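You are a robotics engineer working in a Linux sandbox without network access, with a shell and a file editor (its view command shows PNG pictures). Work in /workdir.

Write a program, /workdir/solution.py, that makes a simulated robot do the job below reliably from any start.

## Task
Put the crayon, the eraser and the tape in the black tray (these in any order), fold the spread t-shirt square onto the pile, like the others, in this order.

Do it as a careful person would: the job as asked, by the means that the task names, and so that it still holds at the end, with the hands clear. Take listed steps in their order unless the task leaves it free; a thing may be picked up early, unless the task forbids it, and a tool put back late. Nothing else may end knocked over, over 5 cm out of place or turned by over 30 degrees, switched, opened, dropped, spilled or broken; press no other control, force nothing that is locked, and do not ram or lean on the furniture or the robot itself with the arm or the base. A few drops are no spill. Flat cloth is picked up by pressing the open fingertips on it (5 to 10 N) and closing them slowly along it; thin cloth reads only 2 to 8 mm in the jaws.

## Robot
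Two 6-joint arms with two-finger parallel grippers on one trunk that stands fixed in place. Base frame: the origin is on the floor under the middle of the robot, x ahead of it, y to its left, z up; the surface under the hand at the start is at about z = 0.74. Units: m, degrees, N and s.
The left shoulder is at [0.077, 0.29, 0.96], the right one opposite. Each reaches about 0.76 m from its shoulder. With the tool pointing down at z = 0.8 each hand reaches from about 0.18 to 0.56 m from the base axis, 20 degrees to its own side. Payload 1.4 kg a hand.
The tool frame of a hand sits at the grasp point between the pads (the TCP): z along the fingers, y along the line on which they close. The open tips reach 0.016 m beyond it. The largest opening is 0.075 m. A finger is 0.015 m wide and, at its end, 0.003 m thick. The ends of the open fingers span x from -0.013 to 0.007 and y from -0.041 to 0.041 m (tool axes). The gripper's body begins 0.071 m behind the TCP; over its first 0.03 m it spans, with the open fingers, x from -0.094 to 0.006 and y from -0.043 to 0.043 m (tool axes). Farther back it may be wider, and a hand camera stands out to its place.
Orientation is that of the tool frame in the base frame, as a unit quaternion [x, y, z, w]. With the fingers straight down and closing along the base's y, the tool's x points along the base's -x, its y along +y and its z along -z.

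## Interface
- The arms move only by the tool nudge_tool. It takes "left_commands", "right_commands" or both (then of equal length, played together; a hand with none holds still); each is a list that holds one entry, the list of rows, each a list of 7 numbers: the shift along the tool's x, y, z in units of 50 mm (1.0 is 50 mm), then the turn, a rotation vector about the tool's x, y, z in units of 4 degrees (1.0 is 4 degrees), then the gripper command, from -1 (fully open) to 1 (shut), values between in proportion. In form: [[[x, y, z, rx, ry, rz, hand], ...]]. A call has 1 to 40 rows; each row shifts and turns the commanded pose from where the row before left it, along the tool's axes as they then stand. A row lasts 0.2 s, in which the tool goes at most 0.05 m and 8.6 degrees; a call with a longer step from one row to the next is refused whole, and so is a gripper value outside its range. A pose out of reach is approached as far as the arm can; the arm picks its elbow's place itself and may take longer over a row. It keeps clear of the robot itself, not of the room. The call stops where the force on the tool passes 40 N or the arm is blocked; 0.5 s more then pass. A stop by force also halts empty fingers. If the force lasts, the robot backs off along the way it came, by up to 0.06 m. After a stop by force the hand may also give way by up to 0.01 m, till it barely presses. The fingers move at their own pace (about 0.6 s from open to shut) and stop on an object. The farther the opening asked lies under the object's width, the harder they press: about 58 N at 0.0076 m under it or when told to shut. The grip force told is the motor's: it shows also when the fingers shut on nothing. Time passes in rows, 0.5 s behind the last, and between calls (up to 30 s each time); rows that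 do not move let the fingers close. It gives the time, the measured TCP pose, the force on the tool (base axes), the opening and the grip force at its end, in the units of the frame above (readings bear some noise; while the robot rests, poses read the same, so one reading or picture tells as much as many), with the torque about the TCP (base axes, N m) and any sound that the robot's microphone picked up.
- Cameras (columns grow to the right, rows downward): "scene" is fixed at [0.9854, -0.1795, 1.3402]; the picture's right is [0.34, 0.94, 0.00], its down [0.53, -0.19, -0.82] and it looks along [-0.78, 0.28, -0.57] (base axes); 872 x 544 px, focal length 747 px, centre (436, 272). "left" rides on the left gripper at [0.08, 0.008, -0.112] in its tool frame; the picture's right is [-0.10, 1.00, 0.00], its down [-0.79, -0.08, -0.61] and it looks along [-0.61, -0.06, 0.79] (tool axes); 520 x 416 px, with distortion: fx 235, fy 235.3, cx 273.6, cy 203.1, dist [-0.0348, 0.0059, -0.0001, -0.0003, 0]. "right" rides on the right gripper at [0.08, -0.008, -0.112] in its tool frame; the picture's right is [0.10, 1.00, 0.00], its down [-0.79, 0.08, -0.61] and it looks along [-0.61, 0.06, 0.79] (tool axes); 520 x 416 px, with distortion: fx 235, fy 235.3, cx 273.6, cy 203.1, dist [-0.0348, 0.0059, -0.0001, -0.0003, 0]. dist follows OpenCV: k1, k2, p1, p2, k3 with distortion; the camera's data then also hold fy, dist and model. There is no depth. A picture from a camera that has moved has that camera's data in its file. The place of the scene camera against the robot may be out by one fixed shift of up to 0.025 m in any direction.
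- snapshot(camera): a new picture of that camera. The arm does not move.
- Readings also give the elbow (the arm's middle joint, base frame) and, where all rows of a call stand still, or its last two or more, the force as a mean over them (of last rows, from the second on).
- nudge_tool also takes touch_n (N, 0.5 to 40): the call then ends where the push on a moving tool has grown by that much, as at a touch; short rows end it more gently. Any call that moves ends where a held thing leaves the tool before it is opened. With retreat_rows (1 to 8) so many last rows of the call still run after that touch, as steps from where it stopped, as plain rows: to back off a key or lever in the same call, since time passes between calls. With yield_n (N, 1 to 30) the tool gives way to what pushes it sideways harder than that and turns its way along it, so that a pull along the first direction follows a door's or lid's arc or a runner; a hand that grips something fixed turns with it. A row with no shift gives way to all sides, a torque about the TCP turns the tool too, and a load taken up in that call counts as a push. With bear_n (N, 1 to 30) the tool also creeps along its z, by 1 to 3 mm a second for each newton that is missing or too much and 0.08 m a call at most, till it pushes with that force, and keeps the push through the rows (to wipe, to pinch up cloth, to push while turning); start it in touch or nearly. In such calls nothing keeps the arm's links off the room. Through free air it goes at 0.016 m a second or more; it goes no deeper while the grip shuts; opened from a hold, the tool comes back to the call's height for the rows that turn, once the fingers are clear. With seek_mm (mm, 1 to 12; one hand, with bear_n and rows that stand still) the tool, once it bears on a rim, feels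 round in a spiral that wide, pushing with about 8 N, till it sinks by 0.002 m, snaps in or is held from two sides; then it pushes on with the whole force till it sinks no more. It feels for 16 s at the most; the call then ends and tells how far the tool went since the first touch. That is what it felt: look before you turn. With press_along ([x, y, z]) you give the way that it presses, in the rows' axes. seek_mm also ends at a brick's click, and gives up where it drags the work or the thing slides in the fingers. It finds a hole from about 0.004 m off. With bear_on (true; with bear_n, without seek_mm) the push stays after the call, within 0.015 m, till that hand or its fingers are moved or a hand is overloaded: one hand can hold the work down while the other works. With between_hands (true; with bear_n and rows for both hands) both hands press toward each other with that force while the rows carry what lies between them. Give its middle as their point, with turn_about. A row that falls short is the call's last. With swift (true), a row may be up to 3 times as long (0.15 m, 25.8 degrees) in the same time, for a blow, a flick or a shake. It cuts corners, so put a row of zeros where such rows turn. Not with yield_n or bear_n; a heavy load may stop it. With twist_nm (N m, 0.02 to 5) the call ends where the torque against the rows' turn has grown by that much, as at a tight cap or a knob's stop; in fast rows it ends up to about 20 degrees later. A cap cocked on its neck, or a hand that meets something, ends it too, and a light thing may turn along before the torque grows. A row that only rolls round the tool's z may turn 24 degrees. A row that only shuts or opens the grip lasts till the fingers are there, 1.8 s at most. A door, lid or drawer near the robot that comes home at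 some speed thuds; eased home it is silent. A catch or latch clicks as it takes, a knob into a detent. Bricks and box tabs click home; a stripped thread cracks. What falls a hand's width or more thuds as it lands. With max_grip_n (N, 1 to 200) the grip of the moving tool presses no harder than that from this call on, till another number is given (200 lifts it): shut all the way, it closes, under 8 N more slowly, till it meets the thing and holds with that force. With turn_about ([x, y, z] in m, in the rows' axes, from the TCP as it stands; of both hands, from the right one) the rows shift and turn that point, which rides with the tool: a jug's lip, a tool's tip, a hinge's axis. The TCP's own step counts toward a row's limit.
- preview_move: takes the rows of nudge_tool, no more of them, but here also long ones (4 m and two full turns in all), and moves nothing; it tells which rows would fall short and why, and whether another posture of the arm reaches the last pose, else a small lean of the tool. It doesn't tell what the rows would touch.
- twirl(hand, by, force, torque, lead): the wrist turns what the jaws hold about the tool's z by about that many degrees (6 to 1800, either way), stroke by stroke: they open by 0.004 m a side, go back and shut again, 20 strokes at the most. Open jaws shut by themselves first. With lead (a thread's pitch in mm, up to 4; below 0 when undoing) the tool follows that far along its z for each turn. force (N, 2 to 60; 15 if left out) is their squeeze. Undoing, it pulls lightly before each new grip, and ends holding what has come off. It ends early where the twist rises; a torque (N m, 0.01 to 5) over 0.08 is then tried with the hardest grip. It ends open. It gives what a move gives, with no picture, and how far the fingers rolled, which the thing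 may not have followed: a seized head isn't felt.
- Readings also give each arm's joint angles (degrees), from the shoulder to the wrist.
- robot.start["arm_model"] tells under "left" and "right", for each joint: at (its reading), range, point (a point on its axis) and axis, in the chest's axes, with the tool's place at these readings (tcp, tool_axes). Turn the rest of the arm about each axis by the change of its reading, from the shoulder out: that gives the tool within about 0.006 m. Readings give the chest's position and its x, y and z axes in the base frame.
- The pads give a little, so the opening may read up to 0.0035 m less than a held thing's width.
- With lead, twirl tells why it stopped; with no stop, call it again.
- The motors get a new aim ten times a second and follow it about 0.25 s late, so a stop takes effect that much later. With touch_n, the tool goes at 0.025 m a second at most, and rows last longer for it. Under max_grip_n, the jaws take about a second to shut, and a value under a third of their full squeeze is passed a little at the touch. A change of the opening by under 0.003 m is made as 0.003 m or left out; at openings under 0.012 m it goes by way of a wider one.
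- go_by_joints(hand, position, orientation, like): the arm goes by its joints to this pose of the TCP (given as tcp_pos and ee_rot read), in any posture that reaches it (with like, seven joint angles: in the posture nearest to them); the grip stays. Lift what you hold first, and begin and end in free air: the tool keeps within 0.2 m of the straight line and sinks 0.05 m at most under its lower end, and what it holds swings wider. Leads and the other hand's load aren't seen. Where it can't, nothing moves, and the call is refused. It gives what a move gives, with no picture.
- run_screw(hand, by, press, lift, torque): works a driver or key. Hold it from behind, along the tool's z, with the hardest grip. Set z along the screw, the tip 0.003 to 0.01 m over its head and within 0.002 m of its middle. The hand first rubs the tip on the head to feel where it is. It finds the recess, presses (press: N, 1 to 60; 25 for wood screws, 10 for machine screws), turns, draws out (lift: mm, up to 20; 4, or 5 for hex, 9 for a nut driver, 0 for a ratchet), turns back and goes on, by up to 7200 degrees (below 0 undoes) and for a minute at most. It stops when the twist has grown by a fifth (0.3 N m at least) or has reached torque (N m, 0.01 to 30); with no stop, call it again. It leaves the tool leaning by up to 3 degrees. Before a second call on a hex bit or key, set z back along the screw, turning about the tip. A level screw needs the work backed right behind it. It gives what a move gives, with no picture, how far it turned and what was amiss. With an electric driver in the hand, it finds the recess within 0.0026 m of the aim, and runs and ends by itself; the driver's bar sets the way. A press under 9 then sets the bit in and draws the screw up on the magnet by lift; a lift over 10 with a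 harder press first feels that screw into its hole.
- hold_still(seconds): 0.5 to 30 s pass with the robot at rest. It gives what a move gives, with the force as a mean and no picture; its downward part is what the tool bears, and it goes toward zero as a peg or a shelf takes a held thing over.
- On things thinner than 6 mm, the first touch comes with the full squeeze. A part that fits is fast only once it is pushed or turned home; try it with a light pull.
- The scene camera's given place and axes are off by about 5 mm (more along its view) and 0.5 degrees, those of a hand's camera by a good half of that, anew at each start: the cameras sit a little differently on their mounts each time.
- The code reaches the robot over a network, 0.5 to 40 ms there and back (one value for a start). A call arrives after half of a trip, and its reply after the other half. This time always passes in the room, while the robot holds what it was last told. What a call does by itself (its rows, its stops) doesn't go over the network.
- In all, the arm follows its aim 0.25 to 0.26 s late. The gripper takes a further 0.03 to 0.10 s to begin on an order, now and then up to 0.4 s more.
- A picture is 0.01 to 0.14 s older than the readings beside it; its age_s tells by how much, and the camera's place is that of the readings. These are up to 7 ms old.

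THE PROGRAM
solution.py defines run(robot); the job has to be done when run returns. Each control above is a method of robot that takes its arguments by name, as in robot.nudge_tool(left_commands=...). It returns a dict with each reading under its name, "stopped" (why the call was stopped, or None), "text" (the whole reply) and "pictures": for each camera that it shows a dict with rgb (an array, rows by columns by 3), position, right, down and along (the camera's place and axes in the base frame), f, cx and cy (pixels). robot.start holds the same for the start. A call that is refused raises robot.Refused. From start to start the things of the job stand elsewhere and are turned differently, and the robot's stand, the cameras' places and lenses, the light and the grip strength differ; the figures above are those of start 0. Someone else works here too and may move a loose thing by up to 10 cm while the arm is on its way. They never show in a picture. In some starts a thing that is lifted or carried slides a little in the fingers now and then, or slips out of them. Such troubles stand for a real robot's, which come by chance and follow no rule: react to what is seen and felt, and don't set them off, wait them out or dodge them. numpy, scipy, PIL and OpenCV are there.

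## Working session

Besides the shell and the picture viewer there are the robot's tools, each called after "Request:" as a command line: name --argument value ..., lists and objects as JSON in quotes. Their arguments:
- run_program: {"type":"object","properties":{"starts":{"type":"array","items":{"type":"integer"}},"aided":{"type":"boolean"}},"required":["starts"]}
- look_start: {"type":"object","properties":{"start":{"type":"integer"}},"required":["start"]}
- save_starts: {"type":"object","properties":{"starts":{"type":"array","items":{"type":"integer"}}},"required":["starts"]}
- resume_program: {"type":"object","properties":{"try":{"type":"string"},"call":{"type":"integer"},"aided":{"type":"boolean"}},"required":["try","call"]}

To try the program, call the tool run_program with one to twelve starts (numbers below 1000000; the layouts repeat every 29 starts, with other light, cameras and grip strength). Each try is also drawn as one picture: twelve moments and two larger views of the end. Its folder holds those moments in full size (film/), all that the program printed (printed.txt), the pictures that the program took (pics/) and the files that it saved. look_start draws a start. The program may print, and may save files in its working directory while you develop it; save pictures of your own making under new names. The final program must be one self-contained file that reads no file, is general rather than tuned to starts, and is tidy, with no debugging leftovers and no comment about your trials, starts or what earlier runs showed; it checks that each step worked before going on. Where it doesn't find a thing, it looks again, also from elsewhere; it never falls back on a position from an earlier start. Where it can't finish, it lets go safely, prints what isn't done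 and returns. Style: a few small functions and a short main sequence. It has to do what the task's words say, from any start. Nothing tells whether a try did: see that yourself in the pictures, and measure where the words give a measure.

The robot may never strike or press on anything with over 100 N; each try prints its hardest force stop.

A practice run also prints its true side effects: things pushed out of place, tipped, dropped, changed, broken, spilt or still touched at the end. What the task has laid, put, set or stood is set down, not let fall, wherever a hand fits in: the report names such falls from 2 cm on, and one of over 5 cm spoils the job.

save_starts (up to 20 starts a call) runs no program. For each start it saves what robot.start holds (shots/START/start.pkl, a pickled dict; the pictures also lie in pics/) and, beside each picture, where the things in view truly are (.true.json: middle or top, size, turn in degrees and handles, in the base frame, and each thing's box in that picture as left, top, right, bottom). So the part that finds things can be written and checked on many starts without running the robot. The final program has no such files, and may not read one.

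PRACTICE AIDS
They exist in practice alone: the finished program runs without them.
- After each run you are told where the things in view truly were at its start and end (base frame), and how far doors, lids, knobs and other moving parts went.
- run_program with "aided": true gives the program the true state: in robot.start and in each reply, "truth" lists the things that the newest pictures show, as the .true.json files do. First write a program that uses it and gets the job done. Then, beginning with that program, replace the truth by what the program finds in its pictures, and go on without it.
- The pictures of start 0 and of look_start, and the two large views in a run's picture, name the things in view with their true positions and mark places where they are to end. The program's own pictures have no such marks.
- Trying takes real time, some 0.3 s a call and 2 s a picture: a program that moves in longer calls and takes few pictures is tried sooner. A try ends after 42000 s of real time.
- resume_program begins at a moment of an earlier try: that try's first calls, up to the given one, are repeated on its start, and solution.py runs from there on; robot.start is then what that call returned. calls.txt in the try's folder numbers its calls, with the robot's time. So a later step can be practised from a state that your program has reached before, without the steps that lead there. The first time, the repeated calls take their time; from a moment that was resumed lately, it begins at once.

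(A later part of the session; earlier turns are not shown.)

View /workdir/dev/m1.png

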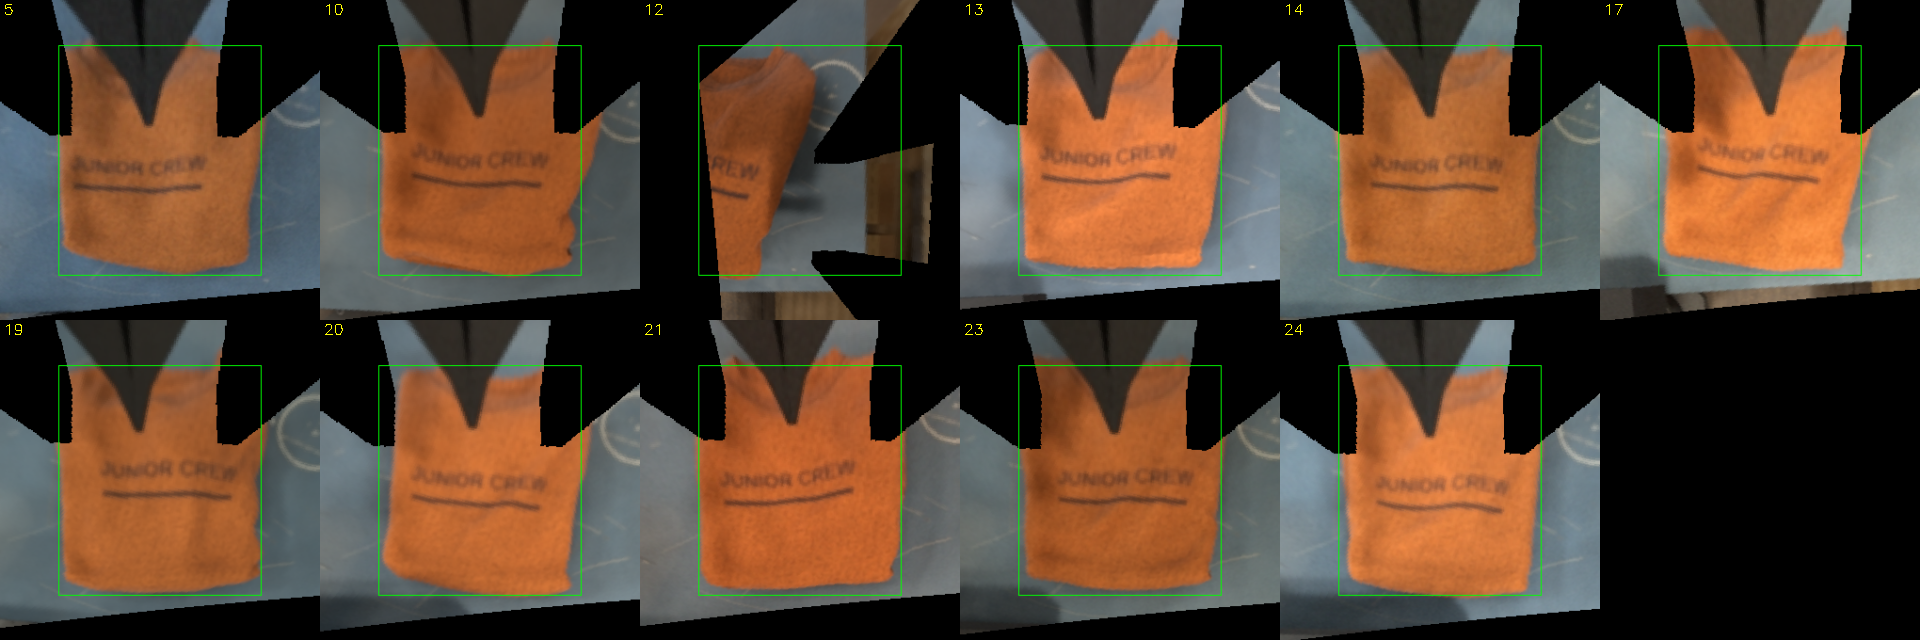

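```bash
cd /workdir; wc -l src/*.py; cat src/a_core.py src/b_see.py
```

```text
  197 src/a_core.py
   97 src/b_see.py
  189 src/c_items.py
  234 src/d_shirt.py
   16 src/y_dev.py
   28 src/z_all.py
   27 src/z_beam.py
   17 src/z_exp.py
   28 src/z_items.py
   28 src/z_shirt.py
  861 total
"""Puts the crayon, the eraser and the tape in the black tray, then folds the t-shirt onto its pile."""
import re
from collections import namedtuple

import cv2
import numpy as np
from scipy.spatial.transform import Rotation as Rot, Slerp

TABLE = 0.74
TIP = 0.012                                   # from the TCP to the middle of the fingertips
OPEN = 0.075
SHOULDER = {"left": np.array([0.06, 0.30]), "right": np.array([0.06, -0.30])}
BEAM = 0.145                                  # near the table, the hands have to stay ahead of the robot's beam
BOTH = tuple(SHOULDER)
UP = np.array([0.0, 0.0, 1.0])


class Failed(Exception):
    """A step could not be done."""


# ---------------------------------------------------------------- geometry

def heading(deg):
    return np.array([np.cos(np.radians(deg)), np.sin(np.radians(deg))])


def angle_of(v):
    return np.degrees(np.arctan2(v[1], v[0]))


def wrapped(deg, period=360):
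    return (deg + period / 2) % period - period / 2


def turned(xy, deg):
    return np.asarray(xy) @ np.array([heading(deg), heading(deg + 90)])


def at(xy, z):
    return np.array([xy[0], xy[1], z])


def tool(yaw=0.0, pitch=0.0, roll=0.0, spin=0.0):
    """Fingers down. Pitch swings the tips along the yaw's heading, roll to its left; spin is about the fingers."""
    down = Rot.from_quat([0, 1, 0, 0]) * Rot.from_euler("z", spin, degrees=True)
    return Rot.from_euler("ZYX", [yaw, -pitch, roll], degrees=True) * down


def reachable(hand, tip, turns):
    """For each tool orientation: can the arm put its fingertips at tip, with its joints clear of their ends?"""
    axes = turns.as_matrix().reshape(-1, 3, 3)
    x, z = axes[:, :, 0], axes[:, :, 2]
    wrist = tip - (0.1665 + TIP) * z - 0.044 * x
    out = wrist[:, :2] - SHOULDER[hand]
    radius = np.linalg.norm(out, axis=1)
    out = np.c_[out / radius[:, None], np.zeros(len(out))]
    pitch = np.arctan2((z * out).sum(1), z[:, 2]) % (2 * np.pi)
    r, h = radius - 0.02 - 0.074 * np.sin(pitch), wrist[:, 2] - 0.96 - 0.074 * np.cos(pitch)
    bend = np.arccos(np.clip((r * r + h * h - 0.264 ** 2 - 0.2523 ** 2) / (2 * 0.264 * 0.2523), -1, 1))
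    upper = np.arctan2(r, h) - np.arctan2(0.2523 * np.sin(bend), 0.264 + 0.2523 * np.cos(bend))
    wrist_pitch = np.degrees(pitch - upper - bend) - 13.8
    level = np.cos(pitch)[:, None] * out - np.sin(pitch)[:, None] * UP
    wrist_roll = np.degrees(np.arctan2((np.cross(level, x) * z).sum(1), (level * x).sum(1)))
    wrist_yaw = np.degrees(np.arcsin(np.clip((np.cross(UP, out) * z).sum(1), -1, 1)))
    return ((bend > np.radians(22)) & (bend < np.radians(155)) & (np.abs(wrist_pitch) < 84)
            & (np.abs(wrist_yaw) < 80) & (np.abs(wrist_roll) < 116))


def leaned(hand, tip, turn, axis=None, most=90):
    """The orientation, leaned just as far as the arm needs (about the axis, or any level one), or None."""
    if reachable(hand, tip, turn)[0]:
        return turn
    steps = np.arange(-most, most + 1, 1 if axis is not None or most < 30 else 2)
    leans = np.outer(steps, axis) if axis is not None else np.array([[a, b, 0] for a in steps for b in steps])
    turns = Rot.from_rotvec(leans[np.argsort(np.linalg.norm(leans, axis=1))], degrees=True) * turn
    good = np.flatnonzero(reachable(hand, tip, turns))
    return turns[int(good[0])] if len(good) else None


def facing(hand, point, distance, yaw=0.0):
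    """The most upright pose, jaws open and camera ahead of the beam, whose fingers point at the point from afar."""
    point = np.maximum(point, [BEAM + 0.1, -1, 0])
    for pitch in range(0, 70, 3):
        tip = point - distance * tool(yaw, pitch).apply(UP)
        if reachable(hand, tip, tool(yaw, pitch))[0]:
            return tip, tool(yaw, pitch), OPEN
    return point + distance * UP, tool(yaw), OPEN


def straight_rows(starts, goals, step):
    """As few equal rows as keep every hand's steps short enough, each leaned into the arm's reach."""
    count = 1
    for most in (20,) * 4 + (0,) * 20:
        paths, worst = {}, 0
        for hand, (tip1, turn1, gap1) in goals.items():
            tip0, turn0, gap0 = starts[hand]
            between = Slerp([0, 1], Rot.concatenate([turn0, turn1]))
            rows = [starts[hand]]
            for t in np.arange(1, count + 1) / count:
                tip = tip0 + t * (tip1 - tip0)
                turn = leaned(hand, tip, between(t), most=most) or between(t)
                worst = max(worst, np.linalg.norm(tip - rows[-1][0]) / step,
                            np.degrees((turn * rows[-1][1].inv()).magnitude()) / 8.3)
                rows.append((tip, turn, gap0 + t * (gap1 - gap0)))
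            paths[hand] = rows[1:]
        if worst <= 1:
            return paths
        count = int(np.ceil(count * (worst if count == 1 else min(worst, 1.25))))


# ---------------------------------------------------------------- moving

class Arms:
    """Both arms, steered by the poses of their fingertips in the base frame."""

    def __init__(self, robot):
        self.robot, self.now = robot, robot.start
        self.aim = {hand: self.pose(hand) for hand in BOTH}
        self.gap = {hand: min(OPEN, self.opening(hand)) for hand in BOTH}

    def pose(self, hand):
        turn = Rot.from_quat(self.now[hand + "_ee_rot"])
        return np.array(self.now[hand + "_tcp_pos"]) + TIP * turn.apply(UP), turn

    def tip(self, hand):
        return self.pose(hand)[0]

    def opening(self, hand):
        return self.now[hand + "_opening"]

    def fell_short(self):
        return "out of reach" in self.now["text"]

    def look(self, hand):
        """A smoothed picture from the hand's camera, black where the hand hides the view."""
        self.now = self.robot.hold_still(seconds=0.5)
        picture = self.robot.snapshot(camera=hand)["pictures"][hand]
        return without_hand(picture, *self.pose(hand), self.opening(hand))

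    def play(self, paths, **options):
        """Runs up to 40 rows of (tip, turn, gap) for each hand. Tells how many of them ran, or None after a stop."""
        commands = {}
        for hand, path in paths.items():
            rows = []
            for tip, turn, gap in path[:40]:
                old_tip, old = self.aim[hand]
                shift = old.inv().apply(tip - old_tip - TIP * (turn.apply(UP) - old.apply(UP)))
                twist = (old.inv() * turn).as_rotvec(degrees=True)
                rows.append([*(shift / 0.05).tolist(), *(twist / 4).tolist(), round(1 - 2 * gap / OPEN, 4)])
                self.aim[hand], self.gap[hand] = (tip, turn), gap
            commands[hand + "_commands"] = [rows]
        self.now = self.robot.nudge_tool(**commands, **options)
        trace(self, paths, options)  # DEV
        short = re.search(r"out of reach[^\n]*?row (\d+)", self.now["text"])
        for hand in paths:
            if short or self.now["stopped"]:
                self.aim[hand] = self.pose(hand)
            elif np.linalg.norm(self.tip(hand) - self.aim[hand][0]) > 0.005:
                self.aim[hand] = (self.tip(hand), self.aim[hand][1])
        return None if self.now["stopped"] else int(short.group(1)) if short else len(rows)

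    def move(self, *keys, step=0.045, **options):
        """Goes straight from key to key, each a {hand: (tip, turn) or (tip, turn, gap)}. False after a stop."""
        for _ in range(4):
            last = {hand: (*self.aim[hand], self.gap[hand]) for hand in keys[0]}
            paths = {hand: [] for hand in last}
            for key in keys:
                goals = {hand: (np.array(tip), leaned(hand, np.array(tip), turn) or turn, (*gap, last[hand][2])[0])
                         for hand, (tip, turn, *gap) in key.items()}
                for hand, rows in straight_rows(last, goals, step).items():
                    paths[hand] += rows
                    last[hand] = rows[-1]
            done = self.play(paths, **options)
            if done is None:
                return False
            keys = [dict(zip(paths, rows)) for rows in zip(*paths.values())][done:]
            if not keys:
                break
        return True

    def shift(self, hands, by, **options):
        return self.move({hand: (self.aim[hand][0] + by, self.aim[hand][1]) for hand in hands}, **options)

    def lower(self, hand, z):
        """Goes down to that height or onto what is there, and tells how far above it the tips are."""
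        goal = (at(self.aim[hand][0], z), self.aim[hand][1])
        for _ in range(5):
            before = self.tip(hand)[2]
            if self.move({hand: goal}, step=0.01, touch_n=8) or not z + 0.005 < self.tip(hand)[2] < before - 0.004:
                break
        return self.tip(hand)[2] - z

    def jaws(self, hands, gap, **options):
        self.play({hand: [(*self.aim[hand], gap)] for hand in hands}, **options)


# ---------------------------------------------------------------- seeing

CELL = 0.002
Shape = namedtuple("Shape", "outlines z height band colour")
Place = namedtuple("Place", "xy yaw score")


def project(picture, points):
    """Pixel columns and rows of points in the base frame; -1 where they lie out of view."""
    rays = points - picture["position"]
    depth = np.maximum(rays @ picture["along"], 1e-3)
    x, y = rays @ picture["right"] / depth, rays @ picture["down"] / depth
    r2 = np.minimum(x * x + y * y, 4)
    scale = 1 + picture["dist"][0] * r2 + picture["dist"][1] * r2 * r2
    u, v = picture["f"] * x * scale + picture["cx"], picture["fy"] * y * scale + picture["cy"]
    return np.where(r2 < 4, u, -1).astype("f4"), np.where(r2 < 4, v, -1).astype("f4")


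def without_hand(picture, tip, turn, gap):
    rgb = np.maximum(cv2.GaussianBlur(picture["rgb"], (0, 0), 0.8), 1)
    sections = ((0.007, (-0.015, 0.01), (-0.003, 0.007)), (-0.074, (-0.06, 0.012), (-0.004, 0.036)))
    finger = np.array([(x, gap / 2 + y, z) for z, xs, ys in sections for x in xs for y in ys])
    body = np.array([(0.014, y, z) for y in (-0.06, 0.06) for z in (-0.07, -0.085)])
    for part in (finger, finger * [1, -1, 1], body):
        pixels = np.column_stack(project(picture, tip + turn.apply(part))).astype(int)
        cv2.fillConvexPoly(rgb, cv2.convexHull(pixels), 0)
    rgb[pixels[:, 1].min() + 30:] = 0
    return dict(picture, rgb=rgb)


def top_view(picture, middle, yaw, along, across, z):
    """The picture's colours on a level grid: its rows go along the yaw's heading, its columns to the left of it."""
    xy = middle + turned(np.stack(np.meshgrid(along, across, indexing="ij"), -1), yaw)
    points = np.dstack([xy, np.full(xy.shape[:2], z)])
    return cv2.remap(picture["rgb"], *project(picture, points), cv2.INTER_NEAREST)


def tinted(red_over_green, green_over_blue):
    """A test for the colours whose two log ratios lie within these bounds."""
    def test(rgb):
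        r, g, b = np.moveaxis(np.log(rgb + 3.0), -1, 0)
        return ((red_over_green[0] < r - g) & (r - g < red_over_green[1])
                & (green_over_blue[0] < g - b) & (g - b < green_over_blue[1]))
    return test


def dark(rgb):
    light = rgb.sum(-1, dtype=float) + 1
    plain = np.percentile(light[light > 1], 70) if (light > 1).any() else 1
    return np.clip((np.log(plain / light) - 0.3) / 0.4, 0, 1)


def yellow_and_cream(rgb):
    narrow_and_bright = cv2.morphologyEx(rgb[..., 0], cv2.MORPH_TOPHAT, np.ones((17, 17))) > 20
    cream = tinted((-0.1, 0.17), (0.06, 3))(rgb) & narrow_and_bright
    return np.maximum(0.65 * cream, tinted((-0.1, 0.36), (0.85, 3))(rgb))


def box(length, width, middle=(0, 0)):
    return np.array([[1, 1], [1, -1], [-1, -1], [-1, 1]]) * [length / 2, width / 2] + middle


def mirrored(half):
    return np.vstack([half, np.multiply(half, [1, -1])[::-1]])


def fit(picture, shape, near, radius, yaws, window=None, seen=0.7):
    """The place within radius of near where the shape's colour best fills its outline and ends there.

    Only the outline within window of the shape's origin counts, and that share of it has to be in view.
    """
    smear = shape.height * (near - picture["position"][:2]) / (picture["position"][2] - shape.z)
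    size = np.linalg.norm(np.vstack(shape.outlines), axis=1).max() + np.linalg.norm(smear) / 2 + shape.band
    half = int((window or size) / CELL) + 1
    offsets = np.arange(-int(radius / CELL), int(radius / CELL) + 1) * CELL
    axis = np.arange(-half - len(offsets) // 2, half + len(offsets) // 2 + 1) * CELL
    rgb = top_view(picture, near, 0, axis, axis, shape.z)
    visible = rgb.any(-1).astype("f4")
    colour = shape.colour(rgb).astype("f4") * visible
    brush = cv2.getStructuringElement(cv2.MORPH_ELLIPSE, (2 * round(shape.band / CELL) + 1,) * 2)
    best = Place(near, 0, 0)
    for yaw in yaws:
        inside = np.zeros((2 * half + 1,) * 2, "u1")
        for outline in shape.outlines:
            for offset in np.linspace(-smear / 2, smear / 2, 5):
                corners = 16 * ((turned(outline, yaw) + offset)[:, ::-1] / CELL + half)
                cv2.fillPoly(inside, [corners.round().astype("i4")], 1, shift=4)
        score = -0.02 * np.hypot(offsets[:, None], offsets) / radius
        for sign, band in ((1, inside - cv2.erode(inside, brush)), (-1, cv2.dilate(inside, brush) - inside)):
            cover, filled = (cv2.matchTemplate(image, band.astype("f4"), cv2.TM_CCORR) for image in (visible, colour))
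            score += np.where(cover > seen * band.sum(), sign * filled / np.maximum(cover, 1), -1)
        row, column = np.unravel_index(score.argmax(), score.shape)
        if score[row, column] > best.score:
            best = Place(near + offsets[[row, column]], float(yaw), score[row, column])
    return best
```

```bash
cd /workdir; cat src/c_items.py; cat src/z_all.py; cat src/y_dev.py; cat dev/mk.sh
```

```text
# ---------------------------------------------------------------- the small things

Item = namedtuple("Item", "shape yaws length width slot")
Grasp = namedtuple("Grasp", "yaw pitch back")
RING = np.array([0.0235 * heading(deg) for deg in range(0, 360, 15)])
ITEMS = {
    "tape": Item(Shape([RING], TABLE + 0.01, 0.019, 0.008, tinted((0.6, 3), (-0.4, 0.36))),
                 [0], 0.047, 0.047, (-0.04, 0.008)),
    "eraser": Item(Shape([box(0.044, 0.023)], TABLE + 0.009, 0.014, 0.01, tinted((0.22, 0.66), (-0.3, 0.17))),
                   range(0, 180, 5), 0.045, 0.024, (0.03, 0.018)),
    "crayon": Item(Shape([box(0.075, 0.016)], TABLE + 0.009, 0.014, 0.008, yellow_and_cream),
                   range(0, 180, 5), 0.075, 0.016, (0.024, -0.022)),
}
TRAY = Shape([box(0.16, 0.11)], TABLE + 0.016, 0.022, 0.016, dark)
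TRAY_INSIDE = np.array([0.075, 0.05])
CARRY = TABLE + 0.054                         # the fingertips' height with a thing just clear of the tray's rim
LOOKOUTS = np.array([(0.4, 0.15), (0.56, 0.18), (0.26, 0.12), (0.45, 0), (0.45, 0.33), (0.72, 0.12), (0.3, -0.08)])


def search(arms, hand, name, shape, yaws, lookouts, least, distance=0.22, **options):
    """Looks at one spot after another till the hand's camera shows the thing clearly."""
    for xy in lookouts:
        arms.move({hand: facing(hand, at(xy, TABLE), distance)})
        picture = arms.look(hand)
        place = fit(picture, shape, xy, 0.2, yaws, **options)
        place = fit(picture, shape, place.xy, 0.02, yaws, **options)
        note("search", name, xy, place)  # DEV
        if place.score > least:
            return place
    raise Failed(f"the {name} was not found")


def slot_in(tray, item):
    yaw = wrapped(tray.yaw, 180)
    return tray.xy + turned(item.slot, yaw), yaw


def lies_in(tray, item, place):
    outline = turned(np.vstack(item.shape.outlines), place.yaw) + place.xy
    return bool((np.abs(turned(outline - tray.xy, -tray.yaw)) < TRAY_INSIDE + 0.005).all())


def clutter(picture, xy, yaw, gap):
    """The share of the ground under the open fingers that is not bare table."""
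    across = np.outer([-1, 1], gap / 2 + np.arange(0, 0.012, CELL)).ravel()
    rgb = top_view(picture, xy, yaw, np.arange(-0.012, 0.013, CELL), across, TABLE + 0.004)
    return 1 - tinted((-1, 0.15), (-1, 0.25))(rgb).mean()


def plan_grasp(picture, item, place, tray):
    """The most upright grasp that also reaches the thing's slot in the tray, or None."""
    slot, slot_yaw = slot_in(tray, item)
    outward = angle_of(place.xy - SHOULDER["left"])
    plans = []
    for yaw in place.yaw + np.arange(0, 360, 15 if len(item.yaws) == 1 else 180):
        cost = abs(wrapped(yaw - outward)) / 6 + 100 * clutter(picture, place.xy, yaw, item.width + 0.02)
        for back in {0, max(0, (item.length - item.width) / 2 - 0.004)}:
            for pitch in sorted(range(-30, 44, 2), key=abs):
                outline = tool(yaw, pitch).apply([(0.08, 0, -0.156), (0, 0.08, -0.1), (0, -0.08, -0.1)])
                if place.xy[0] + outline[:, 0].min() > BEAM + 0.02 and all(
                        reachable("left", at(xy - (back - 0.004) * heading(deg), z), tool(deg, pitch))[0]
                        for xy, deg in ((place.xy, yaw), (slot, slot_yaw)) for z in (TABLE + 0.008, CARRY)):
                    plans.append((cost + abs(pitch) + 3 * max(0, pitch - 30) + 600 * back, Grasp(yaw, pitch, back)))
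                    break
    return min(plans)[1] if plans else None


def draw_in(arms, item, xy, tray):
    """Takes a thing at the edge of the arm's reach by its near end and draws it closer, the camera off the tray."""
    outward = angle_of(xy - SHOULDER["left"])
    yaw = outward + 20 * np.sign(wrapped(angle_of(tray.xy - SHOULDER["left"]) - outward))
    turn, gap = tool(yaw, 44), min(OPEN, item.width + 0.04)
    while not reachable("left", at(xy, TABLE + 0.016), turn)[0]:
        xy = xy - 0.004 * heading(outward)
    arms.move({"left": (at(xy, TABLE + 0.05), turn, gap)})
    arms.lower("left", TABLE + 0.005)
    arms.jaws(["left"], 0, max_grip_n=15)
    arms.move({"left": (at(xy - 0.1 * heading(yaw), arms.tip("left")[2] + 0.004), turn)}, step=0.015)
    arms.lower("left", TABLE + 0.009)
    arms.jaws(["left"], gap)
    arms.shift(["left"], 0.06 * UP)


def rake(arms, xy):
    """Puts the shut fingertips on a thing too close to the robot to be gripped, and slides it to easier reach."""
    way = heading(angle_of(LOOKOUTS[0] - xy))
    while (turn := leaned("left", at(xy, TABLE + 0.012), tool(), most=38)) is None:
        xy = xy + 0.005 * way
    arms.move({"left": (at(xy, TABLE + 0.04), turn, 0)})
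    arms.lower("left", TABLE + 0.016)
    arms.shift(["left"], at(0.07 * way, 0), step=0.008, bear_n=3, press_along=turn.inv().apply(-UP).tolist())
    arms.move({"left": (arms.tip("left") + 0.05 * UP, turn)})


def bring_into_reach(arms, item, xy, tray):
    if np.linalg.norm(xy - SHOULDER["left"]) > 0.58:
        draw_in(arms, item, xy, tray)
    else:
        rake(arms, xy)


def pick_up(arms, item, place, tray):
    """Closes in on the thing by the hand's camera and lifts it. Gives the grasp, or None if the hand is empty."""
    gap, grasp = min(OPEN, item.width + 0.024), None
    pose = facing("left", at(place.xy, TABLE + 0.008), 0.11)
    for _ in range(4):
        arms.move({"left": pose})
        picture = arms.look("left")
        last, place = place, fit(picture, item.shape, place.xy, 0.06, item.yaws)
        if place.score < 0.3:
            return None
        aimed, grasp = grasp, plan_grasp(picture, item, place, tray)
        note("close", place, grasp)  # DEV
        if grasp is None:
            return bring_into_reach(arms, item, place.xy, tray)
        tip, turn = place.xy - grasp.back * heading(grasp.yaw), tool(grasp.yaw, grasp.pitch)
        if aimed and np.linalg.norm(place.xy - last.xy) < 0.012 and abs(wrapped(grasp.yaw - aimed.yaw)) < 20:
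            break
        pose = at(tip, TABLE + 0.012) - 0.032 * turn.apply(UP), turn, OPEN
    arms.move({"left": (at(tip, TABLE + 0.036), turn, gap)})
    aside = np.linalg.norm(arms.tip("left")[:2] - tip) > 0.012
    if not aside and arms.lower("left", TABLE + 0.009) < 0.008:
        arms.jaws(["left"], 0, max_grip_n=15)
    elif aside or arms.fell_short():
        arms.shift(["left"], 0.025 * UP)
        return bring_into_reach(arms, item, place.xy, tray)
    if abs(arms.opening("left") - item.width) > 0.007:
        arms.jaws(["left"], gap)
    arms.move({"left": (at(tip, CARRY), turn)}, step=0.025)
    return grasp if abs(arms.opening("left") - item.width) <= 0.007 else None


def set_down(arms, item, tray, grasp):
    """Carries the thing low to the tray, takes a last look at the rim, lowers it till it stands and lets go."""
    def carry(xy, yaw):
        arms.move({"left": (at(xy, CARRY), tool(yaw, grasp.pitch))}, step=0.03)
        return arms.opening("left") > item.width - 0.007

    for _ in range(3):
        yaw = wrapped(tray.yaw, 180)
        if not carry(tray.xy - 0.045 * heading(yaw), yaw):
            break
        picture, last = arms.look("left"), tray
        fits = (fit(picture, TRAY, tray.xy, 0.12, tray.yaw + np.arange(-turn, turn + 1, 2), seen=0.4) for turn in (4, 30))
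        tray = next((place for place in fits if place.score > 0.55), last)
        note("tray", tray)  # DEV
        if np.linalg.norm(tray.xy - last.xy) < 0.02:
            slot, yaw = slot_in(tray, item)
            if not carry(slot - grasp.back * heading(yaw), yaw) or arms.lower("left", TABLE + 0.009) < 0.014:
                break
    if arms.opening("left") > item.width - 0.007:
        arms.lower("left", TABLE + 0.009)
    arms.jaws(["left"], item.width + 0.008)
    arms.shift(["left"], 0.06 * UP, step=0.02)


def find_tray(arms, lookouts):
    """The tray's place, taken from right above it, and the picture that shows it."""
    for _ in range(3):
        tray = search(arms, "left", "tray", TRAY, range(0, 180, 4), lookouts, 0.58)
        arms.move({"left": facing("left", at(tray.xy, TABLE), 0.2, wrapped(tray.yaw, 180) / 2)})
        picture = arms.look("left")
        tray = fit(picture, TRAY, tray.xy, 0.06, range(0, 180, 2))
        note("over tray", tray)  # DEV
        if tray.score > 0.58:
            return tray, picture
    raise Failed("the tray was not found")


def fill_tray(arms):
    """Fetches things till one look at the tray shows all three inside."""
    lookouts = LOOKOUTS
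    for _ in range(10):
        tray, picture = find_tray(arms, lookouts)
        lookouts = [tray.xy, *LOOKOUTS]
        places = {name: fit(picture, item.shape, tray.xy, 0.08, item.yaws, seen=0.5) for name, item in ITEMS.items()}
        missing = [name for name, place in places.items()
                   if place.score < 0.3 or not lies_in(tray, ITEMS[name], place)]
        note("in tray", places, missing)  # DEV
        if not missing:
            return tray
        item = ITEMS[missing[0]]
        place = search(arms, "left", missing[0], item.shape, item.yaws, LOOKOUTS, 0.4, seen=0.85)
        grasp = pick_up(arms, item, place, tray)
        if grasp:
            set_down(arms, item, tray, grasp)
    raise Failed(" and ".join(missing) + " could not be put in the tray")


# ---------------------------------------------------------------- the job

PARKED = {"left": (np.array([0.33, 0.25, 0.97]), tool(), OPEN), "right": (np.array([0.33, -0.45, 0.97]), tool(-20), OPEN)}


def clear_hands(arms):
    """Lowers what the hands still hold, lets go of it and draws them up and back."""
    holding = [hand for hand in BOTH if arms.gap[hand] < arms.opening(hand) - 0.001]
    if holding:
        arms.move({hand: (at(arms.tip(hand), TABLE + 0.012), arms.aim[hand][1]) for hand in holding},
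                  step=0.02, touch_n=12)
        let_go(arms, holding)
    arms.move({hand: (at(arms.tip(hand), PARKED[hand][0][2]), arms.aim[hand][1]) for hand in BOTH}, PARKED)


def run(robot):
    arms = Arms(robot)
    steps = [(fill_tray, "putting the crayon, the eraser and the tape in the tray"),
             (fold_shirt, "folding the t-shirt neatly onto the pile")]
    try:
        arms.move({"right": PARKED["right"]})
        while steps:
            steps[0][0](arms)
            steps.pop(0)
    except (Failed, robot.Refused) as trouble:
        print(f"Not done: {'; '.join(words for _, words in steps)} ({trouble})")
    clear_hands(arms)
    truth(arms, 'end')  # DEV
import time, builtins
np.set_printoptions(precision=4, suppress=True, linewidth=220, legacy='1.25')
_LOG = open('log.txt', 'w'); T0 = time.time()
def note(*a): builtins.print(*a, file=_LOG, flush=True)
def trace(arms, paths, options):
    n = arms.now
    text = ' | '.join(l for l in n['text'].split('\n') if not l.startswith(('t:', 'left_', 'right_', 'chest', 'left joints allow', 'right joints allow')))
    for h in paths:
        p, R = arms.pose(h); c, C = arms.aim[h]
        note(f" t={n['t']:.1f} {h[0]} n={len(paths[h])} tip={p} err={np.round((p-c)*1000,1)} F={n[h+'_ft_force']} op={n[h+'_opening']} gf={n[h+'_grip_force']} w={time.time()-T0:.0f}", ','.join(options))
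    if text: note('   NOTE', text[:400])
def truth(arms, tag='', cam='scene'):
    r = arms.robot.snapshot(camera=cam)
    for t in r.get('truth', []):
        if t['name'] == 'orange t-shirt': note('   TRUTH', tag, 'shirt', {k: t[k] for k in ('corners', 'neck', 'top_z', 'own_corners') if k in t})
        elif 't-shirt' in t['name'] and t['centre'][2] > 0.76 and tag not in ('drape', 'pulled'): note('   TRUTH', tag, 'pile', t['centre'], t['yaw'])
#!/bin/bash
cd /workdir; cat src/a_core.py src/b_see.py src/c_items.py src/d_shirt.py src/y_dev.py src/z_$1.py > solution.py; python3 -m py_compile solution.py && echo built
```

```bash
cd /workdir; cat src/d_shirt.py
```

```text
# ---------------------------------------------------------------- the t-shirt

CLOTH = tinted((0.36, 1), (0.36, 2))
SHIRT = mirrored([(0, 0.182), (0.296, 0.182), (0.285, 0.222), (0.387, 0.275), (0.463, 0.151), (0.492, 0.069),
                  (0.505, 0.06), (0.484, 0.02)])                 # up from the hem, and to the left of the middle
NECK = SHIRT[7] * [1, 0]
HEM_GRIP = np.array([0.025, 0.097])           # on the left fold line
SPAN = 0.427                                  # from there to the grip at the shoulder
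WAIST = 0.234                                 # from the hem to the cross fold
INSET = 0.043                                 # from the strip's edges to the grips on that fold
PINCH_ROLLS, CARRY_ROLLS = (-36, 9), (-42, 22)                    # leans that keep the wrists apart, left and right
SKEW = -3
PILE_SIZE = np.array([0.244, 0.215])
PILE_TOP = TABLE + 0.041
PILE = Shape([mirrored([(-0.112, 0.094), (-0.02, 0.106), (0.08, 0.106), (0.104, 0.09)])], PILE_TOP - 0.005, 0, 0.015, CLOTH)
SIDE = {"left": 1, "right": -1}
# Paths of the hands: (to the left of their end point, above the table, left hand's roll) and (ahead, above the pile).
ZIGZAG = [(-0.04, 0.385, -50), (-0.05, 0.355, -50), (-0.12, 0.28, -50), (-0.181, 0.207, -60), (-0.156, 0.171, -50),
          (-0.095, 0.105, -45), (-0.055, 0.052, -30), (-0.033, 0.03, -30), (0, 0.019, -30)]
DRAPE = [(0.228, 0.283), (0.208, 0.228), (0.11, 0.13), (0.035, 0.05), (0, 0.02)]


def flat(outline, height=0.004):
    return Shape([outline], TABLE + height, 0, 0.02, CLOTH)


def home_in(arms, hand, name, shape, place, pose, window=None):
    """Hovers at pose(place) and corrects the place by the hand's camera till the two agree."""
    for _ in range(4):
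        arms.move({hand: pose(place)})
        last, place = place, fit(arms.look(hand), shape, place.xy, 0.08, place.yaw + np.arange(-10, 11), window, 0.3)
        note("home in", name, last, place)  # DEV
        if place.score > 0.45 and np.linalg.norm(place.xy - last.xy) < 0.025:
            return place
    raise Failed(f"the {name} was not found")


def pinch(arms, hand, xy, turn, gap, thickness):
    """Presses the open fingertips on the cloth and closes them along it till they hold a fold that thick.

    Gives by how much the arm's readings overstate the fingertips' height.
    """
    for force in (6, 8, 10):
        arms.move({hand: (at(xy, TABLE + 0.03), turn, gap)}, {hand: (at(xy, TABLE + 0.003), turn)}, step=0.015)
        tip, turn = arms.aim[hand]
        arms.play({hand: [(tip, turn, gap)] * 4 + [(tip, turn, 0)]}, max_grip_n=40, bear_n=force,
                  press_along=turn.inv().apply(-UP).tolist())
        if (thickness if force < 10 else 0.001) < arms.opening(hand) < 0.016:
            return arms.tip(hand)[2] - (TABLE + 0.007)
        gap = min(OPEN, gap + 0.01)
        arms.jaws([hand], gap)
    raise Failed("the t-shirt could not be pinched up")


def carry_cloth(arms, keys, step):
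    if not arms.move(*keys, step=step) or min(arms.opening(hand) for hand in keys[0]) < 0.001:
        raise Failed("the t-shirt was lost on the way")


def let_go(arms, hands):
    arms.jaws(hands, min(OPEN, 0.025 + max(arms.opening(hand) for hand in hands)))
    arms.move({hand: (arms.aim[hand][0] - 0.04 * arms.aim[hand][1].apply(UP) + 0.03 * UP, arms.aim[hand][1])
               for hand in hands}, step=0.03)


def outreach(tip, yaw):
    """The right hand's pose, pitched forward as far as it needs, and high enough for its camera to clear the table."""
    for pitch in range(20, 72):
        turn = tool(yaw + 14, pitch)
        tip = at(tip, max(tip[2], TABLE + 0.032 - turn.apply([0.08, 0, -0.124])[2]))
        if reachable("right", tip - 0.005 * UP, turn)[0]:
            break
    return tip, turn


def grip_side(arms):
    """Pinches the hem and, once the shirt is drawn into reach, the shoulder. Gives where the hem's grip lay."""
    shape = flat(SHIRT - HEM_GRIP)
    lookouts = np.array([(0.24, 0), (0.24, 0.15), (0.24, -0.12), (0.36, 0)])
    hem = search(arms, "left", "t-shirt", shape, range(-30, 31, 3), lookouts, 0.6, window=0.2, seen=0.4)
    hem = home_in(arms, "left", "hem", shape, hem,
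                  lambda place: (np.maximum(at(place.xy, TABLE + 0.06), (BEAM + 0.11, -1, 0)), tool(place.yaw)), 0.13)
    offsets = {"left": pinch(arms, "left", hem.xy, tool(hem.yaw), 0.033, 0.001)}
    drawn = np.array([0.208, max(-0.125, hem.xy[1] + 0.3 * max(0, hem.xy[0] - 0.21)), TABLE + 0.048])
    carry_cloth(arms, [{"left": (drawn, tool(0, -12, -22))}], 0.03)
    held = arms.tip("left")[:2]
    truth(arms, 'pulled')  # DEV
    lookouts = held + turned(NECK - HEM_GRIP + [(0, 0), (0, -0.06), (0, 0.06)], hem.yaw)
    neck = search(arms, "right", "collar", flat(SHIRT - NECK), hem.yaw + np.arange(-16, 17, 2), lookouts, 0.6,
                  distance=0.06, window=0.12, seen=0.4)
    xy = held + (SPAN - 0.008) * heading(angle_of(neck.xy + HEM_GRIP[1] * heading(neck.yaw + 90) - held))
    offsets["right"] = pinch(arms, "right", xy, outreach(at(xy, TABLE), hem.yaw)[1], 0.033, 0.001)
    note("offsets", offsets)  # DEV
    return hem.xy, offsets


def fold_sides(arms, start, yaw, offsets):
    """Hangs the shirt from its left fold line and lays it down in a zigzag, so that both sides come to lie under."""
    keys = []
    for aside, height, roll in ZIGZAG:
        hem, rise = start + aside * heading(yaw + 90), min(1, height / 0.15)
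        left = at(hem, TABLE + height + offsets["left"] - 0.012 * rise)
        right = at(hem + SPAN * heading(yaw), TABLE + height + offsets["right"] * (1 + 0.7 * rise))
        keys.append({"left": (left, tool(yaw, -12, roll)), "right": outreach(right, yaw)})
    for part, step in ((keys[:1], 0.035), (keys[1:4], 0.03), (keys[4:], 0.03)):
        carry_cloth(arms, part, step)
    let_go(arms, BOTH)


def measure_pile(arms, pile, added=0.0):
    """Corrects the pile's place by a close look at its two right corners. Added is what the new shirt adds to it."""
    def over(place):
        return np.maximum(at(place.xy, PILE_TOP + 2 * added + 0.03), (BEAM + 0.13, -1, 0)), tool(-90), OPEN

    spots, found = np.array([(0.085, -0.12), (-0.06, -0.12)]), []
    for spot in spots:
        shape = PILE._replace(outlines=[PILE.outlines[0] - spot], z=PILE.z + added)
        seen = home_in(arms, "right", "pile", shape, pile._replace(xy=pile.xy + turned(spot, pile.yaw)), over, 0.08)
        pile = seen._replace(xy=seen.xy - turned(spot, seen.yaw))
        found.append(seen.xy)
    yaw = angle_of(found[0] - found[1])
    note("measured", found, yaw)  # DEV
    return Place(np.mean(found - turned(spots, yaw), axis=0), yaw, pile.score)


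def slide_pile(arms, pile, goal, added=0.0):
    """Slides the pile sideways with the right hand's fingertips just off the table. Gives its new place."""
    def behind(xy, gap, z):
        xy = xy - (0, way * (PILE_SIZE[1] / 2 + gap))
        outward = angle_of(xy - SHOULDER["right"])
        return {"right": (at(xy, z), tool(np.clip(-92 * way, outward - 112, outward + 112), 4 * way), OPEN)}

    above = PILE_TOP + 2 * added + 0.05
    for gap in added + np.array([0.029, 0.034, 0.039, 0.044]):
        way = np.sign(goal[1] - pile.xy[1])
        arms.move({"right": (at(pile.xy, above), tool())}, behind(pile.xy, gap, above))
        arms.move(behind(pile.xy, gap, TABLE + 0.045), step=0.02)
        arms.lower("right", TABLE - 0.005)
        z = arms.tip("right")[2] + 0.009
        if z < TABLE + 0.032:
            low = min(z, TABLE + 0.015)
            arms.move(behind(pile.xy, gap, z), behind(pile.xy, 0, z), behind(goal, -0.002, low), step=0.02)
            pile = Place(arms.tip("right")[:2] + (0, way * PILE_SIZE[1] / 2), 0, 0)
        arms.move(behind(pile.xy, gap, z), behind(pile.xy, gap, above), {"right": (at(pile.xy, above), tool())})
        truth(arms, 'slid')  # DEV
        pile = measure_pile(arms, pile, added)
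        if abs(goal[1] - pile.xy[1]) < 0.02 + added:
            return pile
    raise Failed("the pile could not be slid")


def fold_hands(middle, yaw, span, z, pitch, rolls=CARRY_ROLLS, skew=0):
    """Both hands on a fold line across the strip, their jaws closing along the strip."""
    return {hand: (at(middle + SIDE[hand] * span / 2 * heading(yaw + skew + 90), z), tool(yaw, pitch, roll, spin))
            for hand, roll, spin in zip(BOTH, rolls, (90, 84))}


def least_pitch(middle, yaw, span, z):
    for pitch in range(0, 85, 2):
        if all(reachable(hand, *pose)[0] for hand, pose in fold_hands(middle, yaw, span, z, pitch).items()):
            break
    return pitch


def grip_waist(arms, middle, yaw):
    """Pinches all layers of the strip near both of its edges. Gives the grips' middle and distance."""
    hover = fold_hands(middle, yaw, 0.145, TABLE + 0.06, 0, PINCH_ROLLS)
    arms.move({hand: (tip + 0.05 * UP, turn, OPEN) for hand, (tip, turn) in hover.items()}, hover)
    edges = []
    for hand in BOTH:
        near = middle + SIDE[hand] * 0.1 * heading(yaw + 90)
        edge = fit(arms.look(hand), flat(box(0.3, 0.1, (0, -0.05 * SIDE[hand])), 0.012), near, 0.04, [yaw], 0.05, 0.3)
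        note("edge", hand, near, edge)  # DEV
        if edge.score < 0.5:
            raise Failed("the t-shirt's sides did not fold under")
        edges.append((edge.xy - middle) @ heading(yaw + 90))
    middle, span = middle + np.mean(edges) * heading(yaw + 90), (edges[0] - edges[1]) / 2 + HEM_GRIP[1] - 2 * INSET
    for hand, (tip, turn) in fold_hands(middle, yaw, span, TABLE, 0, PINCH_ROLLS, SKEW).items():
        pinch(arms, hand, tip[:2], turn, 0.06, 0.004)
    return middle, span + 0.006


def fold_onto(arms, middle, yaw, span, pile):
    """Lifts the strip by its waist and drapes it over the pile from the far edge on, with the collar on top."""
    end = pile.xy - (PILE_SIZE[0] / 2 - 0.015) * heading(pile.yaw)
    end[0] = max(end[0], BEAM + 0.08)
    first = least_pitch(end + DRAPE[0][0] * heading(pile.yaw), pile.yaw, span, PILE_TOP + DRAPE[0][1])
    last = np.clip((end[0] - 0.232) * 700, 0, 35)
    z = PILE_TOP + DRAPE[0][1]
    keys = [fold_hands(middle, yaw, span, TABLE + 0.05, 0, PINCH_ROLLS, SKEW),
            fold_hands(middle, yaw, span, z, max(25, least_pitch(middle, yaw, span, z)))]
    keys += [fold_hands(end + ahead * heading(pile.yaw), pile.yaw, span, PILE_TOP + height,
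                        np.interp(ahead, (0, DRAPE[1][0]), (last, first))) for ahead, height in DRAPE]
    for part, step in ((keys[:2], 0.035), (keys[2:3], 0.03), (keys[3:], 0.025)):
        carry_cloth(arms, part, step)
        truth(arms, 'drape')  # DEV
    arms.move({hand: (at(tip, arms.tip(hand)[2]), turn) for hand, (tip, turn) in keys[-1].items()})
    truth(arms, 'drape')  # DEV
    let_go(arms, BOTH)


def is_neat(arms, pile):
    """Looks down on the pile: is all the cloth there one rectangle of the pile's size?"""
    arms.move({"right": (at(pile.xy - (0.06, 0), 0.97), tool(), 0)})
    axis = np.arange(-0.2, 0.2, CELL)
    rgb = top_view(arms.look("right"), pile.xy, 0, axis, axis, PILE_TOP + 0.012)
    outlines = cv2.findContours(CLOTH(rgb).astype("u1"), cv2.RETR_EXTERNAL, cv2.CHAIN_APPROX_SIMPLE)[0]
    if not outlines:
        return False
    cloth = cv2.convexHull(max(outlines, key=cv2.contourArea))
    size = np.sort(cv2.minAreaRect(cloth)[1])[::-1] * CELL
    note("neat", size, cv2.contourArea(cloth) * CELL ** 2 / size.prod())  # DEV
    return np.abs(size - PILE_SIZE).max() < 0.035 and cv2.contourArea(cloth) * CELL ** 2 > 0.8 * size.prod()


def fold_shirt(arms):
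    """Folds the sides under, slides the pile into both arms' reach, folds the shirt onto it and slides it back."""
    hem, offsets = grip_side(arms)
    start = np.array([max(0.215, hem[0] - 0.04), min(0.075, hem[1] + 0.2)])
    yaw = np.degrees(np.arcsin((0.03 - start[1]) / SPAN))
    fold_sides(arms, start, yaw, offsets)
    arms.move({"left": (at(start, 0.95), tool(), OPEN)})
    lookouts = hem + np.array([(0.06, -0.41), (0.1, -0.5), (0.1, -0.3)])
    home = measure_pile(arms, search(arms, "right", "pile", PILE, range(-30, 31, 3), lookouts, 0.5, seen=0.5))
    truth(arms, 'strip')  # DEV
    pile = slide_pile(arms, home, np.array([home.xy[0], -0.2 - PILE_SIZE[1] / 2]))
    truth(arms, 'pushed')  # DEV
    middle, span = grip_waist(arms, start + turned((WAIST - HEM_GRIP[0], -0.085), yaw), yaw)
    fold_onto(arms, middle, yaw, span, pile._replace(yaw=np.clip(pile.yaw, -8, 8)))
    arms.move({"left": (at(start, 0.95), tool(), OPEN)})
    is_neat(arms, pile); truth(arms, 'laid')  # DEV
    pile = slide_pile(arms, pile, home.xy, added=0.02)
    if not is_neat(arms, pile):
        raise Failed("it lies on the pile, but not square")
```

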